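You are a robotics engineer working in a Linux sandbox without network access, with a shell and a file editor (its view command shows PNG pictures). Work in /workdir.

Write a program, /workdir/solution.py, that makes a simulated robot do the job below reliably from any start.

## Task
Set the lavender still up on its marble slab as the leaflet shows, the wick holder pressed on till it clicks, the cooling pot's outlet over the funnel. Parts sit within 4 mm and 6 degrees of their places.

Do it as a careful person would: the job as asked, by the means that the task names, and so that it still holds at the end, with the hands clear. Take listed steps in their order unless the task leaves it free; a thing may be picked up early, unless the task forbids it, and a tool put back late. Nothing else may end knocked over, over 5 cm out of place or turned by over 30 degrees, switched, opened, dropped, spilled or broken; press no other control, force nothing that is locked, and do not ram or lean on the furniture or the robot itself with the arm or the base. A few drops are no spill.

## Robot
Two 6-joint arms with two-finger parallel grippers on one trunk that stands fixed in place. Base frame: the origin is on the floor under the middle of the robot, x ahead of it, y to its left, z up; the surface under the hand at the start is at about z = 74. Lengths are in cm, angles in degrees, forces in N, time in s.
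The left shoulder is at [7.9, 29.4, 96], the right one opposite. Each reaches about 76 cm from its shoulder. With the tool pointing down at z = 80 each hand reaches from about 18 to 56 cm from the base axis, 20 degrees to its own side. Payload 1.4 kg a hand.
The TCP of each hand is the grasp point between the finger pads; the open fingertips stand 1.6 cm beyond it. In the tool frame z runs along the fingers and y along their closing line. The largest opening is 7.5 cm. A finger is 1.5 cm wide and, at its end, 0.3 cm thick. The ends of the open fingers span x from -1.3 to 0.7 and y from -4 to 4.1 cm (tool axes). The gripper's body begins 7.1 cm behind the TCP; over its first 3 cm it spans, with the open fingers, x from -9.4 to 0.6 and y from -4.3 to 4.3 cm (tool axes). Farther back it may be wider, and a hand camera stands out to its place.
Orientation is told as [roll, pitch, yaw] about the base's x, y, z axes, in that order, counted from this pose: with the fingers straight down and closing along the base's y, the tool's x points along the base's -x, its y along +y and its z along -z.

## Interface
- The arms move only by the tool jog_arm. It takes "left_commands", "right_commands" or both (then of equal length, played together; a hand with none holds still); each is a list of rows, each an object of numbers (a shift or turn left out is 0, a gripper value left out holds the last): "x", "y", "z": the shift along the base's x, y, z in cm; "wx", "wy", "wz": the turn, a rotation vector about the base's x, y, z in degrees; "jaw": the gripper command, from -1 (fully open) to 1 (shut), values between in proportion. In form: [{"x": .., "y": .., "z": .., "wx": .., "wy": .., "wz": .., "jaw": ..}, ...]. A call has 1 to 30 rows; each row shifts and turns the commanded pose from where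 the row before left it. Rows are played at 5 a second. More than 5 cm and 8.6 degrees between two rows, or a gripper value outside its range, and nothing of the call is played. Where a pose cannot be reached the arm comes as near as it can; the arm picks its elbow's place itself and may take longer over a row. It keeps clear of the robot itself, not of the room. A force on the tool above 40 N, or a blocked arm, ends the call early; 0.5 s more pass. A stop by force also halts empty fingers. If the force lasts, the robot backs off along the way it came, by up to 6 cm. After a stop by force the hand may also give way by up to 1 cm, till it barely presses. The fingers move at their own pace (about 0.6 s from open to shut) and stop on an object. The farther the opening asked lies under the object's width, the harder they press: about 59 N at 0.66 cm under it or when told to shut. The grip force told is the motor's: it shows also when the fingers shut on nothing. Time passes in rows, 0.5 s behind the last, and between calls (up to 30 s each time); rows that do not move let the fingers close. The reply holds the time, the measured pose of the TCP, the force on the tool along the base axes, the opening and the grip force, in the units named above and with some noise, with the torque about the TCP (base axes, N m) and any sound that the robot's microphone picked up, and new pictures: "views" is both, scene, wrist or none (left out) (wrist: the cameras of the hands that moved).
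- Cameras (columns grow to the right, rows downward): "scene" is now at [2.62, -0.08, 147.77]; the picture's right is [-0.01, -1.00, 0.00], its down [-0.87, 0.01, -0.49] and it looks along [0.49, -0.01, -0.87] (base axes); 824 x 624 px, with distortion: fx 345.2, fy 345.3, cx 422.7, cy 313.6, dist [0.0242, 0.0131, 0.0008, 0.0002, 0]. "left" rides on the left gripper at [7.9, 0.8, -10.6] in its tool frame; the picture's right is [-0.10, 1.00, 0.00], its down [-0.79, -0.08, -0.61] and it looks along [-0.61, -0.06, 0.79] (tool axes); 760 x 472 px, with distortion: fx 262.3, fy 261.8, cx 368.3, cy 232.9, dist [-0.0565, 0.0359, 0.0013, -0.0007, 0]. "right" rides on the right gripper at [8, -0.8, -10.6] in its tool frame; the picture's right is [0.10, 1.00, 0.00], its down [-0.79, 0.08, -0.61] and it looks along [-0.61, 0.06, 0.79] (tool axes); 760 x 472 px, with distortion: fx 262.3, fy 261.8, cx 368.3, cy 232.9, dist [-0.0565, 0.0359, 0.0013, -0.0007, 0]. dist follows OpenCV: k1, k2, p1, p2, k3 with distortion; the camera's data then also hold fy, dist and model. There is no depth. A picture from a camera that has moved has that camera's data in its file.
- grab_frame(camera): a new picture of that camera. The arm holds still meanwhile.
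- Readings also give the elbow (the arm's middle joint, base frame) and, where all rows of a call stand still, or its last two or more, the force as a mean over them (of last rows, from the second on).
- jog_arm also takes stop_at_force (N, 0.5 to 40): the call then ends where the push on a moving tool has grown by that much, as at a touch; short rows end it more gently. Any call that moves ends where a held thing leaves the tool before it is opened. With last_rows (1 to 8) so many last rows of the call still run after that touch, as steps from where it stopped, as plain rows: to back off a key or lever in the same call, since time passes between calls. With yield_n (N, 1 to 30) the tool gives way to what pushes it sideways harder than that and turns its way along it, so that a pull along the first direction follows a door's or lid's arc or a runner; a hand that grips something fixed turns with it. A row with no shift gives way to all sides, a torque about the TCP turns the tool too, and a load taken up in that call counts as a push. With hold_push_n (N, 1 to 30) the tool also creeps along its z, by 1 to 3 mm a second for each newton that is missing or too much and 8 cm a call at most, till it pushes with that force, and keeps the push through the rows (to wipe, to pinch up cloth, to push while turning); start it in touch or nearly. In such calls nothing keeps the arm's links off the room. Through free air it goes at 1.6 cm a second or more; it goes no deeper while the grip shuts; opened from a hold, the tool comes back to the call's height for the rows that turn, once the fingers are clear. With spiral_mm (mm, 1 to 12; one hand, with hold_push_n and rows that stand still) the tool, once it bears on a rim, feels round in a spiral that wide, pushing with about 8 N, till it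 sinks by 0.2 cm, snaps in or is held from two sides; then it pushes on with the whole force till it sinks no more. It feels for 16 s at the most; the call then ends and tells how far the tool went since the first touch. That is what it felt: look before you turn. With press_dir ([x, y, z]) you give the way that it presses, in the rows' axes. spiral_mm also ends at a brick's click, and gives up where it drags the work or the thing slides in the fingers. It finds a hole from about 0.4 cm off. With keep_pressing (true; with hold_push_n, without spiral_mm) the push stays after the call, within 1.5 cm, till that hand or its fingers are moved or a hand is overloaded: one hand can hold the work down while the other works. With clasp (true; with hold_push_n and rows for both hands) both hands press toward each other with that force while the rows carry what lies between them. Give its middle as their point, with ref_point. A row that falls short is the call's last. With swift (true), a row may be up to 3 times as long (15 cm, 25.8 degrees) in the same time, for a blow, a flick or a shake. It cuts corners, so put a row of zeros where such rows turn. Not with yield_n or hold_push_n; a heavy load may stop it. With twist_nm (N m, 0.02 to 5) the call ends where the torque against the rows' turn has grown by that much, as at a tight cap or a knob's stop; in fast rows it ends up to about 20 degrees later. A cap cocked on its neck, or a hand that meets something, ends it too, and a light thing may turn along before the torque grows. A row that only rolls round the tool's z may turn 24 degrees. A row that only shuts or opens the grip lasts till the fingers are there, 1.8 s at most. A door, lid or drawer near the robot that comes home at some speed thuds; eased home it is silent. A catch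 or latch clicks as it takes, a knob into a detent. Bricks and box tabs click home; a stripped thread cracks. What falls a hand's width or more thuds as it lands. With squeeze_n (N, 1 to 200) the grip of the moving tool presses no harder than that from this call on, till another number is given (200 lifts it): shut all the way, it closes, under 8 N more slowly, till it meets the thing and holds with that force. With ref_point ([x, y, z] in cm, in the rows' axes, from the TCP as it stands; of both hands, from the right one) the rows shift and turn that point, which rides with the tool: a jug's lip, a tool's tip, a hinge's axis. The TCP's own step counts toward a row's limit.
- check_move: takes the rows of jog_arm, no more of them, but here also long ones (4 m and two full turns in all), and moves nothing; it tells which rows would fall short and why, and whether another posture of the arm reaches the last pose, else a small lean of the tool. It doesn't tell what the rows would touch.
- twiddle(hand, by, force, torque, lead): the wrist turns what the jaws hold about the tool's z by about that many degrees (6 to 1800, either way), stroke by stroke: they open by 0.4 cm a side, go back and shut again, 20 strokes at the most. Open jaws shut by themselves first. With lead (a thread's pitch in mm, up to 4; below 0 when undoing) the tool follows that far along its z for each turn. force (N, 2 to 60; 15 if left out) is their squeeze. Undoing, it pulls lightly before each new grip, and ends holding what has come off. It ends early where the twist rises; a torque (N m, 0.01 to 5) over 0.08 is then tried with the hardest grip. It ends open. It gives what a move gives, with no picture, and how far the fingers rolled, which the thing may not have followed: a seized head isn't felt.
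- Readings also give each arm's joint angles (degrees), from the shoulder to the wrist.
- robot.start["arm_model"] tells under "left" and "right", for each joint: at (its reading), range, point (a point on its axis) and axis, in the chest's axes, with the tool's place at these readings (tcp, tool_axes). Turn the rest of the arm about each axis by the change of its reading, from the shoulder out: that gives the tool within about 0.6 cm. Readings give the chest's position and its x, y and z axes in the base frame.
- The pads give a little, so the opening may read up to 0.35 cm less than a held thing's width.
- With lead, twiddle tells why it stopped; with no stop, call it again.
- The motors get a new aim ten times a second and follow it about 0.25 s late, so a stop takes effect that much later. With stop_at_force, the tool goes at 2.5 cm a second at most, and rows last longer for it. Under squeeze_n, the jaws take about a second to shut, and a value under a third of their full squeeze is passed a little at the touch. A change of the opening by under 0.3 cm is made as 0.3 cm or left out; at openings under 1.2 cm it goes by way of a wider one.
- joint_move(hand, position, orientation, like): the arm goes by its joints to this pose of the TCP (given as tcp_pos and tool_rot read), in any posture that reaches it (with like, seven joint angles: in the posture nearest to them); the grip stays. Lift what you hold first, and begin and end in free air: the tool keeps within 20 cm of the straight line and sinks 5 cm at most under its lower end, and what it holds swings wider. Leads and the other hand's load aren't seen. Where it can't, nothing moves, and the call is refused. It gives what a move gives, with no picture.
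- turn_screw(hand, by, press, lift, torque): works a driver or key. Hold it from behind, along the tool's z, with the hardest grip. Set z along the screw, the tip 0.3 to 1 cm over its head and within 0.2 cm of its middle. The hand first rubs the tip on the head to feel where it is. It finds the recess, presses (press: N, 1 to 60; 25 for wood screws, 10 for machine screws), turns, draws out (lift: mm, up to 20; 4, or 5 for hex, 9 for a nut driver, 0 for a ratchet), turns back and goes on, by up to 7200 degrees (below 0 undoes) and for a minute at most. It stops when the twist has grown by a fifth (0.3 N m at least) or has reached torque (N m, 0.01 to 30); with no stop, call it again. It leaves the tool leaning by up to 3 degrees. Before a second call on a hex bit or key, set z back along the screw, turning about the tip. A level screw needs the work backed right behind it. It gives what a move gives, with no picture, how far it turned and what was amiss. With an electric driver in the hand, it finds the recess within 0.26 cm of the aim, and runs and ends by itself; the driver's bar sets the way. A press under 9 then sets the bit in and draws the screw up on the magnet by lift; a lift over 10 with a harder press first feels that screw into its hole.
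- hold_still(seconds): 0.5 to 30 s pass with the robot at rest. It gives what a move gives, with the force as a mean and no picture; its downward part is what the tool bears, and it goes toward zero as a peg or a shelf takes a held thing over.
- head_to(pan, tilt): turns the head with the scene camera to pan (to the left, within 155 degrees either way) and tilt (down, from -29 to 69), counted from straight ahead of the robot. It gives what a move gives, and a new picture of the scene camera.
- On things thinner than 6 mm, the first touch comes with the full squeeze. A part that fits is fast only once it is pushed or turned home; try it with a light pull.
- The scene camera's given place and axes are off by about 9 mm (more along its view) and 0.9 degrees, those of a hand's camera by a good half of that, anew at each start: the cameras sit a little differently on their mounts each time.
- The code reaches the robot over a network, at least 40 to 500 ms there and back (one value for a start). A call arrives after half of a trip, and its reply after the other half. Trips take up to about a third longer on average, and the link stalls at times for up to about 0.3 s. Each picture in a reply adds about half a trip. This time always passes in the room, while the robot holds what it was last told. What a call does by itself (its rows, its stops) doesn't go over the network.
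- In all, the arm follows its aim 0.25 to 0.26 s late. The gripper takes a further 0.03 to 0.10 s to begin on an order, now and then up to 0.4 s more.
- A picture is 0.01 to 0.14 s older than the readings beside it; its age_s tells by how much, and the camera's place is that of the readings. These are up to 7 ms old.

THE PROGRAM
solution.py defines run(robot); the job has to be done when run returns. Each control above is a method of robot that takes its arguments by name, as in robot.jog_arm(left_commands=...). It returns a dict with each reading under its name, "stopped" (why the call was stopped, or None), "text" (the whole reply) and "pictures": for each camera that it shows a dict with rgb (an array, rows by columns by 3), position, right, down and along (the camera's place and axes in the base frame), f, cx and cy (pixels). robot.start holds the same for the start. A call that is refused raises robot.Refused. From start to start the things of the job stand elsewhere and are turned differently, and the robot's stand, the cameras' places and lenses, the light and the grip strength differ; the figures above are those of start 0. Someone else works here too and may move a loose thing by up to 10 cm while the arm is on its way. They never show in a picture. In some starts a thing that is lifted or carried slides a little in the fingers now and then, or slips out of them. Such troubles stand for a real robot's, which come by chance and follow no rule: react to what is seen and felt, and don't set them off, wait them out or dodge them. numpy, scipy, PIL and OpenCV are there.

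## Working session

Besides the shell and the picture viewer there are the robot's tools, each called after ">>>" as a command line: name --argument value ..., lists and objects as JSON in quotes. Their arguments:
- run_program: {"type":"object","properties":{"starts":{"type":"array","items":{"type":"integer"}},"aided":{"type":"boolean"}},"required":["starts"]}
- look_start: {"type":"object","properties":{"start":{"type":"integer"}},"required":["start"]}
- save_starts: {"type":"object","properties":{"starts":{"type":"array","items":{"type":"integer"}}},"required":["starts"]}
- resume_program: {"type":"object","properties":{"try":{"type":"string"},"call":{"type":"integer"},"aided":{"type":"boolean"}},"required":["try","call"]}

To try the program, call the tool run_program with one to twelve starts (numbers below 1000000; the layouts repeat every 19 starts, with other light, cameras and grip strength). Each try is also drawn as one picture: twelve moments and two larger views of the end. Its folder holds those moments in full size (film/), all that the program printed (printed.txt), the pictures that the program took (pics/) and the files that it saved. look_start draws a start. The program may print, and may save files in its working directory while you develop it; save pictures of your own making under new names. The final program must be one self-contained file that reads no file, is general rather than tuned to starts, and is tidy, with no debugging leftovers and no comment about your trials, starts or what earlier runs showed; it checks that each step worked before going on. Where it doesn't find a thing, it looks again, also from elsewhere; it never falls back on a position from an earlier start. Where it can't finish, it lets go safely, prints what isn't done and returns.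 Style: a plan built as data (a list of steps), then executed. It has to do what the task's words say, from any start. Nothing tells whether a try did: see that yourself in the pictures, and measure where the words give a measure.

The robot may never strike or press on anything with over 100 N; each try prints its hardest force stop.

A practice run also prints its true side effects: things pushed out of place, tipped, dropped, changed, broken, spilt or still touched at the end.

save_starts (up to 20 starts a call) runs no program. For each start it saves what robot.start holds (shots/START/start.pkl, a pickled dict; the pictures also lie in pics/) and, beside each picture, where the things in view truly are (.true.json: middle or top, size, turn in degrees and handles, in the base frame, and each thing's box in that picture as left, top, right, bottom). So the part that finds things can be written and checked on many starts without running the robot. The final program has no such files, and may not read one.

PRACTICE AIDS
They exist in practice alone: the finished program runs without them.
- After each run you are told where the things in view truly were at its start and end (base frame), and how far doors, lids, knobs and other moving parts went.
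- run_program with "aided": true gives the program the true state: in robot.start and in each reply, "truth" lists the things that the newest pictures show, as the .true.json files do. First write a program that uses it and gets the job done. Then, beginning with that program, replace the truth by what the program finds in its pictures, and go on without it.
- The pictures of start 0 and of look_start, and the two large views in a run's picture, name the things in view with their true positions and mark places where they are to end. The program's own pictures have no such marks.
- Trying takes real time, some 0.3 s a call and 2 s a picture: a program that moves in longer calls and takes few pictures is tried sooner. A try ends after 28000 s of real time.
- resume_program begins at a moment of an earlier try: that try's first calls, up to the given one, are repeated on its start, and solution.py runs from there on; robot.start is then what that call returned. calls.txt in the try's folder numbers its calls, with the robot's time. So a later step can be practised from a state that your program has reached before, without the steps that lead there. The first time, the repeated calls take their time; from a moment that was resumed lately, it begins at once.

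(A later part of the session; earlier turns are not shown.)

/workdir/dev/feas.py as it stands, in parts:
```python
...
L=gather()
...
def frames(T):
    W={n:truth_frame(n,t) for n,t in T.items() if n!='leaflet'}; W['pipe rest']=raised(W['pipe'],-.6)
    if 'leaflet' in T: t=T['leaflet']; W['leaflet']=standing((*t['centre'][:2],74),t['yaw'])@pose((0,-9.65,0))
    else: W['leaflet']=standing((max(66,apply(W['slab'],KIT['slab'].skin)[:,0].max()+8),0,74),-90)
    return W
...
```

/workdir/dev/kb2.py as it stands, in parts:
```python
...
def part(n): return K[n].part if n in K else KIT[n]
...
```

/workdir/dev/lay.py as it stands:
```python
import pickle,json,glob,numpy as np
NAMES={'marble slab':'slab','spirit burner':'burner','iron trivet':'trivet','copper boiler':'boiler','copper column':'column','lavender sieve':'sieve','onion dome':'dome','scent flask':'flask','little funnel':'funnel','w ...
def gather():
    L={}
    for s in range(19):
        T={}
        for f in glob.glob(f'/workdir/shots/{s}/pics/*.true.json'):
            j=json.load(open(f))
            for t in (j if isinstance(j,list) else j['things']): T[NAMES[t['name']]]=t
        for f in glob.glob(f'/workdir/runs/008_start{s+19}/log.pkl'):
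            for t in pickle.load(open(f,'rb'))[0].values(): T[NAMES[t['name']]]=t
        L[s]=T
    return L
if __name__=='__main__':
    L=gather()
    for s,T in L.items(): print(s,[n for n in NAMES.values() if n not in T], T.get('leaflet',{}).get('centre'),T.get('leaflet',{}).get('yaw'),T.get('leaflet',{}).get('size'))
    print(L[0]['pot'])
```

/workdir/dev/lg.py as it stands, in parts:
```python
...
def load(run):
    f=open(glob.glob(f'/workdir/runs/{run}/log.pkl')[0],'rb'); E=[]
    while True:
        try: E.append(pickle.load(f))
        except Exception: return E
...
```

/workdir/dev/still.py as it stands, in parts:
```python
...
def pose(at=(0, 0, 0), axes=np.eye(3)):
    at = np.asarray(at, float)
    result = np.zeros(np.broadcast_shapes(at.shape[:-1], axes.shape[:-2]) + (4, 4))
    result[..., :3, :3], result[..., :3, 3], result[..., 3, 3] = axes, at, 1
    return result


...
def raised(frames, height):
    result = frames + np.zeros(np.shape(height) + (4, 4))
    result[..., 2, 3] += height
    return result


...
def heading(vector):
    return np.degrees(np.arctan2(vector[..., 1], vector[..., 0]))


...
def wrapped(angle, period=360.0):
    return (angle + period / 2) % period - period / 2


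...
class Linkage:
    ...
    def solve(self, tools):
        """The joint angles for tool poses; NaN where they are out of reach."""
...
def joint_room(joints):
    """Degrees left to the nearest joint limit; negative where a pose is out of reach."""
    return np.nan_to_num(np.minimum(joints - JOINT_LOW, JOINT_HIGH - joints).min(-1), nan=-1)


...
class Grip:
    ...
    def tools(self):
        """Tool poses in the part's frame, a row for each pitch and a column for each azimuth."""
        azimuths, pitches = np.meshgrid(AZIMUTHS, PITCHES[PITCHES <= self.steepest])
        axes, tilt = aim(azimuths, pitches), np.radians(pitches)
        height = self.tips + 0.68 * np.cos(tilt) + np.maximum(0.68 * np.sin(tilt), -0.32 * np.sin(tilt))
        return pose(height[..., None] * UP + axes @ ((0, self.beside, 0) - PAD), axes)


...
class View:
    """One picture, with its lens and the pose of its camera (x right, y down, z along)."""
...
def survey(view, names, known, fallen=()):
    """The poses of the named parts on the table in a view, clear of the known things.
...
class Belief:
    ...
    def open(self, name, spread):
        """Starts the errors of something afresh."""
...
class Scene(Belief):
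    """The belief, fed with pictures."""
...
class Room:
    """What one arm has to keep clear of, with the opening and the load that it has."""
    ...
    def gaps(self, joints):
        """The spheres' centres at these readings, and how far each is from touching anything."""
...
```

View /workdir/pics/a.png

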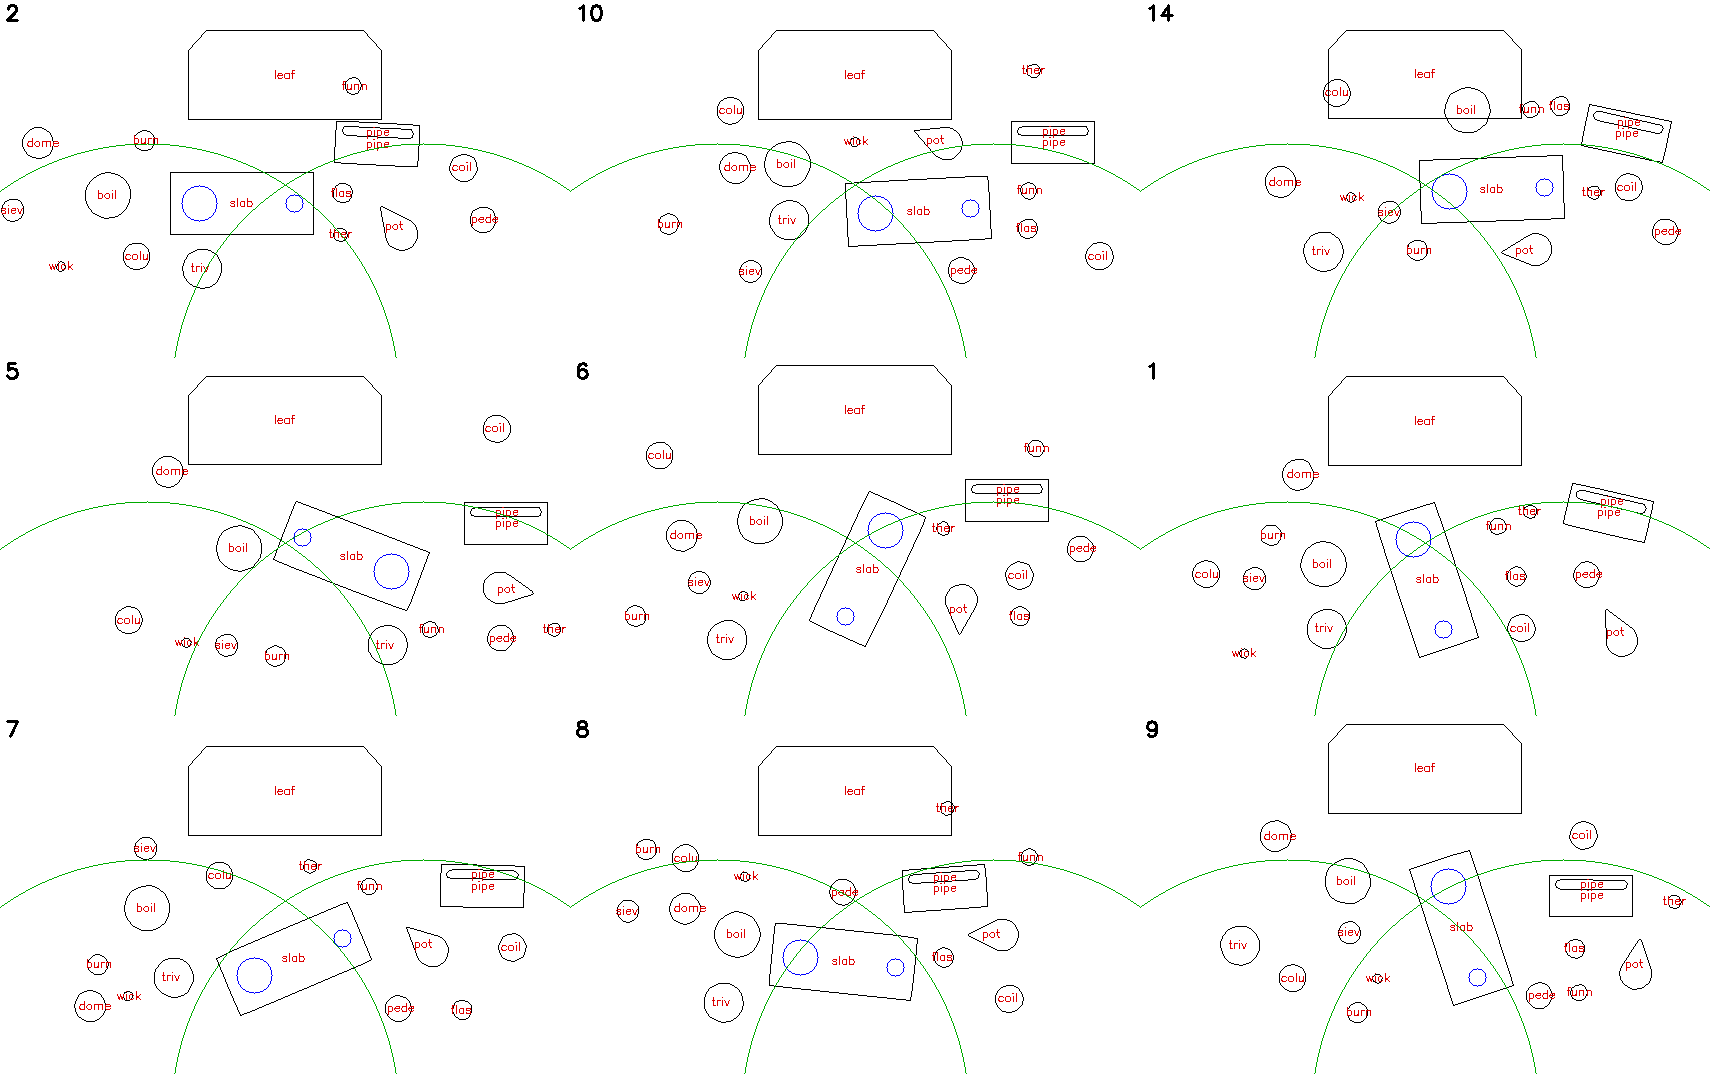

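```bash
cd /workdir/dev && export OMP_NUM_THREADS=1 OPENBLAS_NUM_THREADS=1; cat t2.py | head -40; cat > t9.py <<'EOF'
from feas import *
def job(s):
    st=pickle.load(open(f'../shots/{s}/start.pkl','rb')); v=View(st['pictures']['scene']); f=survey(v,['slab','leaflet'],{})
    W=frames(L[s]); G=W['slab']@np.linalg.inv(f['slab']) if 'slab' in f else np.eye(4); d=(W['slab'][:3,3]-f['slab'][:3,3]) if 'slab' in f else np.zeros(3)
    return s,(pose(d)@f['leaflet'] if 'leaflet' in f else None),'leaflet' in L[s] and W['leaflet']
with Pool(2) as p: R=p.map(job,range(19))
for s,F,T in R: print(s,None if F is None else (F[:2,3],round(heading(F[:3,0]))),T is not False and (T[:2,3],round(heading(T[:3,0]))))
pickle.dump({s:F for s,F,T in R if F is not None},open('leaf.pkl','wb'))
print({s:[(n,t['centre'][:2]) for n,t in L[s].items() if t['centre'][0]>69 and n!='leaflet'] for s in L})
EOF
python t9.py
```

```text
from kitfit import *
import time
from multiprocessing import Pool
def rd(h,r):
    return LINKAGES[h].solve(pose(r[h+'_tcp_pos'],Rotation.from_euler('xyz',r[h+'_tool_rot'],degrees=True).as_matrix()@POINTING_DOWN))
def job(s):
    T,log,sc,_,_=pickle.load(open(f'../runs/006_start{s}/log.pkl','rb')); out=[]
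    W={NAMES[k]:truth_frame(NAMES[k],t) for k,t in T.items() if k in NAMES and k!='leaflet'}
    for e in log:
        for t in e[2]['truth']:
            if t['name'] in NAMES and t['name']!='leaflet': W[NAMES[t['name']]]=truth_frame(NAMES[t['name']],t)
    B=Scene()
    for h,sg in SIDES.items(): B.moved(h,LINKAGES[h].solve(pose([25,48*sg,100],aim(40.*sg,0.))),np.zeros(6))
    B.put('head',View(sc['scene']).eye,spreads((.7,.7,.9),.7)); v=B.view('head',sc['scene']); F=survey(v,[n for n in KIT if n!='pipe'],{})
    for n,f in F.items(): B.add(n,f)
    B.add('pipe',F['pipe rest']@pose(PIPE_AT_REST.seat))
    fits=B.see(v,'head'); out.append('head '+' '.join(f'{n[:3]}{f.quality*100:.0f}/{f.surprise:.0f}' for n,f in fits.items()))
    def rel():
        A=W['slab']@np.linalg.inv(B.frame('slab')); return ' '.join(f'{n[:3]}{norm((A@B.frame(n))[:3,3]-W[n][:3,3])*10:.1f}' for n in B.things if n in W)+f' slab {motion_between(W["slab"],B.frame("slab"))*[1,1,1,57,57,57]}'
    out.append(rel()); k=0
    for i,e in enumerate(log):
        h,pic,r,qc,q=e[:5]; t0=time.time(); k=i%22
        if k>=NP: continue
        for o in SIDES: B.moved(o,rd(o,r),np.sign(qc-q) if o==h else np.zeros(6))
        ff=B.see_fingers(h,pic) if k<3 else None
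        c=h+' camera'; e0=B.frame(c); s0=B.frame('slab'); fits=B.see(B.view(c,pic),c); d=motion_between(np.linalg.inv(s0)@e0,np.linalg.inv(B.frame('slab'))@B.frame(c))
        out.append(f'{h[0]}{k} jump {norm(d[:3]):.2f} {norm(d[3:])*57:.2f} '+(f'fing {ff.quality:.2f}/{ff.surprise:.0f} ' if ff else '')+' '.join(f'{n[:3]}{f.quality*100:.0f}/{f.surprise:.0f}' for n,f in fits.items())+f' {time.time()-t0:.1f}s')
    out.append(rel())
    for h in SIDES: out.append(f'{B.errors[h][:21]} {motion_between(MOUNTS[h],B.frames[h+" camera"])*[1,1,1,57,57,57]}')
    return '\n'.join(out)
NP=int(sys.argv[1])
with Pool(2) as p:
    for r in p.imap(job,[int(a) for a in sys.argv[2:]]): print(r,flush=True)
0 (array([67.39, -4.2 ]), -86) False
1 (array([68.72, -1.24]), -100) False
2 (array([74.2 , 19.48]), -104) False
3 (array([73.06,  0.91]), -86) False
4 (array([13.25, 60.76]), -102) (array([60.57, -0.89]), -99)
5 (array([50.32, 33.13]), -62) False
6 (array([74.62,  0.33]), -98) False
7 (array([64.99, -0.97]), -94) False
8 (array([67.35, 10.54]), -102) False
9 (array([  9.31, -63.42]), -82) False
10 (array([73.58, -6.61]), -90) False
11 (array([71.38, -6.25]), -78) False
12 (array([ 13.95, -55.79]), -64) False
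13 (array([73.92, -1.18]), -82) False
14 (array([ 78.19, -22.06]), -98) False
15 (array([61.34,  8.39]), -104) False
16 (array([67.99, -8.92]), -98) False
17 (array([73.92,  2.02]), -90) False
18 (array([73.24, -8.7 ]), -84) False
{0: [], 1: [], 2: [('funnel', [73.3, -14.8])], 3: [], 4: [], 5: [('coil', [76.6, -46.0])], 6: [('column', [70.8, 42.5]), ('funnel', [72.3, -39.3])], 7: [], 8: [('thermometer', [71.9, -20.1])], 9: [], 10: [('thermometer', [76.6, -38.8])], 11: [], 12: [], 13: [('pipe', [76.8, -40.0])], 14: [('column', [71.8, 19.2])], 15: [], 16: [('thermometer', [73.4, -38.7])], 17: [('wick holder', [73.3, 27.7])], 18: [('burner', [69.6, 23.7])]}
```

```bash
cd /workdir/dev && export OMP_NUM_THREADS=1 OPENBLAS_NUM_THREADS=1; cat heads.py | head -50; cat > t9.py <<'EOF'
from feas import *
def probe(s,name,hand):
    W=frames(L[s]); W.pop('leaflet'); order=[p.part for p in PLAN]; sc=Scene(); part=KIT[name]
    for st in PLAN[:order.index(name)]: W.pop(st.part)
    for g in part.grips:
        room=Room(sc,hand,[(KIT[n],F) for n,F in W.items()],g.opening); print(s,name,W[name][:3,3])
        for i,p in enumerate(PITCHES[:len(g.tools)]):
            best=None
            for j,a in enumerate(AZIMUTHS):
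                q=LINKAGES[hand].solve(raised(W[name]@g.tools[i,j],np.array([0,1.5,4.5]))); r=joint_room(q).min()
                if r>0:
                    gap=room.gaps(q)[1].min(0); nf=2*len(LINKAGES[hand].finger); k=(min(r/2.5,gap[:nf].min()/.08,gap[nf:].min()/.4),r,gap[:nf].min(),gap[nf:].min(),gap[nf:].argmin(),wrapped(a+heading(W[name][:3,0])),q[0].round())
                    best=k if best is None or k[0]>best[0] else best
            if best: print(' ',p,np.array(best[:6]),best[6])
probe(10,'thermometer','right'); probe(17,'wick holder','left'); probe(2,'funnel','right')
EOF
python t9.py
```

```text
from kitfit import *
from feas import L,frames
def head_views():
    H=[]
    for s in range(19):
        st=pickle.load(open(f'../shots/{s}/start.pkl','rb')); H.append((s,st['pictures']['scene'],st))
    for s in range(19,29):
        T,out=pickle.load(open(f'../runs/008_start{s}/log.pkl','rb')); H.append((s,out['scene'],None))
    return H
def arms_of(st):
    if st is None: return {h:LINKAGES[h].solve(pose([25,48*s,100],aim(40.*s,0.))) for h,s in SIDES.items()}
    return {h:np.delete(st[h+'_joint angles'],2) for h in SIDES}
def mask_arms(v,st):
    for h,q in arms_of(st).items():
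        c,r=LINKAGES[h].spheres(q,7.5); d=local(v.eye,c)[:,2]
        for p,a,b in zip(v.pixels(c),r,d): cv2.circle(v.free,(int(p[0]),int(p[1])),int((a*1.2+2)*v.focal[0]/b),0,-1)
if __name__=='__main__':
    EH={}; C={}
    for s,pic,st in head_views():
        v=View(pic); mask_arms(v,st); W=frames(L[s%19]); W.pop('leaflet'); e0=v.eye.copy()
        O={n:Outline(v,KIT[n],F) for n,F in W.items()}; O={n:o for n,o in O.items() if len(o.rows)>5}
        D=[o.drawn(W[n]) for n,o in O.items()]; P=np.vstack([d[0] for d in D]); Wt=np.concatenate([o.weights for o in O.values()]); sc=v.overlap(P,np.vstack([d[1] for d in D]),Wt,20)
        b=np.array(np.unravel_index(sc.argmax(),sc.shape))[::-1]-20; a,c=v.rays(np.array([P.mean(0),P.mean(0)+b])); v.eye=nudged(v.eye,np.r_[0,0,0,np.cross(c,a)])
        for w in (4,3,2,1.5,1,1):
            D={n:o.drawn(W[n]) for n,o in O.items()}; P=np.vstack([d[0] for d in D.values()]); Nn=np.vstack([d[1] for d in D.values()])
            J=np.vstack([-D[n][2]@carried(W[n][:3,3]-v.eye[:3,3]) for n in O]); of,sg=v.peaks(P,Nn,int(2*w+2)); d=np.zeros(6); pr=np.diag(1/np.array([.5,.5,.5,.02,.02,.02])**2)
            for _ in range(4):
                r,c=nearest_edges(of,sg,J@d,w); tr=Wt*c/(1+((r-J@d)/(.6*w))**2)**2; d=np.linalg.solve((J.T*tr)@J/w**2+pr,(J.T*tr)@r/w**2)
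            v.eye=nudged(v.eye,d)
        EH[s]=v.eye; print(s,round(tr.sum()/Wt.sum(),2),motion_between(e0,v.eye)*[1,1,1,57,57,57],end=' | ')
        lg=np.log(cv2.GaussianBlur(v.rgb.astype(np.float32),(0,0),.7)+8)
        X=np.array([(x,y,74) for x in range(32,70,2) for y in range(-40,41,2)],float); X=X[v.shows(X)]; tab=v.sample(lg,v.pixels(X)); ref=np.median(tab,0); C.setdefault('table',[]).append(tab-ref); C.setdefault('ref',[]).append(ref[None])
        for n,F in W.items():
            for sh in KIT[n].shapes:
                Y=apply(sh.frame,sh.skin(.5)); ey=local(F,v.eye[:3,3]); Y=Y[~KIT[n].hides(Y,ey)]; X=apply(F,Y); X=X[v.shows(X)] if len(X) else X
                if len(X): C.setdefault((n,sh.paint),[]).append(v.sample(lg,v.pixels(X))-ref)
    pickle.dump(EH,open('eh.pkl','wb')); print()
    M=np.array([[1,0,-1],[-.5,1,-.5],[1/3,1/3,1/3]])
    for k,a in C.items(): a=np.vstack(a)@M.T; print(k,*np.percentile(a,[15,50,85],axis=0).T)
10 thermometer [ 76.6 -38.8  74. ]
  56.0 [ -3.36   0.97   0.86  -1.34  11.   -20.  ] [ -4.  87.  26.  12. 103.   9.]
  58.0 [ -3.01   9.46   0.86  -1.2   12.   -20.  ] [ -4.  83.  34.   5. 103.   8.]
  61.0 [ -2.6    6.45   0.85  -1.04  15.   -30.  ] [ -2.  86.  31.   5. 114.  14.]
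  65.0 [-5.34 26.76  0.84 -2.14 15.    0.  ] [ -9.  78.  52. -15.  82.  -4.]
  70.0 [-8.72 32.42  0.83 -3.49 15.    0.  ] [ -9.  78.  57. -25.  82.  -3.]
  75.0 [-12.02   4.04   0.82  -4.81  15.    30.  ] [-16.  93.  29. -10.  46. -15.]
17 wick holder [73.3 27.7 74. ]
  47.0 [ 0.54 12.56  0.24  0.22 20.   11.  ] [  4.  78.  39.  17. 101.  10.]
  50.0 [  2.86   8.7    0.23   1.21   0.   -29.  ] [ -3.  81.  35.  19.  66. -22.]
  52.0 [  2.01  15.63   0.22   0.8   12.   -29.  ] [ -3.  78.  41.  13.  65. -21.]
  54.0 [  0.65  20.96   0.22   0.26  11.   -29.  ] [ -3.  77.  46.   8.  64. -20.]
  56.0 [ -0.73   9.9    0.21  -0.29  11.   -39.  ] [ -5.  82.  35.  16.  55. -29.]
  58.0 [-2.11 39.68  0.21 -0.84 11.    1.  ] [  3.  70.  65. -13.  93.   2.]
  61.0 [-4.17 42.86  0.2  -1.67 11.   -9.  ] [  0.  70.  68. -18.  82.  -4.]
  65.0 [ -6.91  41.98   0.19  -2.76  11.   -19.  ] [ -2.  71.  69. -23.  71.  -9.]
  70.0 [-10.29  42.38   0.18  -4.12  11.    -9.  ] [ -0.  71.  76. -36.  81.  -3.]
  75.0 [-13.59  33.72   0.17  -5.44  11.   -39.  ] [ -8.  79.  59. -27.  45. -15.]
2 funnel [ 73.3 -14.8  74. ]
  50.0 [1.46 3.65 1.   0.75 1.   0.  ] [ 15.  81.  32.  18. 101.  10.]
  52.0 [ 0.93 12.77  1.    0.37 16.    0.  ] [ 15.  78.  39.  11. 102.   9.]
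  54.0 [ -0.43   9.78   1.    -0.17  15.   -10.  ] [ 17.  80.  36.  13. 112.  17.]
  56.0 [ -1.81  16.31   1.    -0.72  15.   -10.  ] [ 17.  78.  42.   7. 112.  16.]
  58.0 [ -2.05   5.5    1.    -0.82  12.   -20.  ] [ 19.  84.  31.  14. 123.  24.]
  61.0 [ -2.36  14.41   0.97  -0.94   0.   -20.  ] [ 20.  81.  39.   6. 124.  22.]
  65.0 [-3.59 13.73  0.74 -1.44 15.   50.  ] [  4.  82.  39.   3.  50. -23.]
  70.0 [ -6.97   9.07   0.16  -2.79  15.   -30.  ] [ 23.  86.  34.   0. 138.  24.]
  75.0 [-10.27  38.67  -0.61  -4.11  15.    30.  ] [  8.  74.  69. -37.  69.  -6.]
```

```bash
cd /workdir && ls dev dev/src runs 2>/dev/null && wc -l dev/src/*.py dev/still.py && cat dev/build.sh && cat solution.py
```

```text
dev:
__pycache__
acc.py
build.sh
bund.py
cal1.pkl
cmd.pkl
dp.pkl
eh.pkl
ey.pkl
ey2.pkl
fake.py
feas.py
fing.py
fr.py
heads.py
kb.py
kb2.pkl
kb2.py
kin0.py
kit0.txt
kit1.txt
kit2.txt
kit3.txt
kit4.txt
kit5.txt
kit6.txt
kit7.txt
kit8.txt
kit9.txt
kitfit.py
kp.py
lay.py
leaf.pkl
lens.py
lg.py
lib0.py
lib1.py
logger.py
mask_0_left.npy
mask_0_right.npy
mask_10_left.npy
mask_10_right.npy
mask_3_left.npy
mask_3_right.npy
miss.py
mk5.py
mk9.py
ov.py
side.py
sideplan.pkl
sideplan.py
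src
src_v1
stiff.py
still.py
sv.py
sz.py
t.py
t2.py
t3.py
t4.py
t5.py
t6.py
t7.py
t8.py
t9.py
top.py
v1.py
v5.pkl
v9.pkl
vis0.py

dev/src:
10_geometry.py
20_arm.py
30_kit.py
40_sight.py
42_fit.py
45_find.py
50_belief.py
55_scene.py
60_control.py
70_plan.py
72_grips.py
80_job.py

runs:
002_start1
003_start0
004_start4
005_start0
006_start0
006_start10
006_start3
007_start0
007_start10
007_start3
008_start19
008_start20
008_start21
008_start22
008_start23
008_start24
008_start25
008_start26
008_start27
008_start28
009_start0
009_start19
009_start20
009_start3
010_start0
010_start1
010_start3
010_start4
011_start1
012_start0
012_start1
012_start3
012_start4
   289 dev/src/10_geometry.py
   116 dev/src/20_arm.py
   163 dev/src/30_kit.py
   221 dev/src/40_sight.py
    88 dev/src/42_fit.py
   133 dev/src/45_find.py
   131 dev/src/50_belief.py
   116 dev/src/55_scene.py
   163 dev/src/60_control.py
    95 dev/src/70_plan.py
   122 dev/src/72_grips.py
   348 dev/src/80_job.py
  1985 dev/still.py
  3970 total
#!/bin/bash
cd /workdir/dev; cat src/*.py > still.py
import sys; sys.path.insert(0,'/workdir/dev')
from logger import run
```

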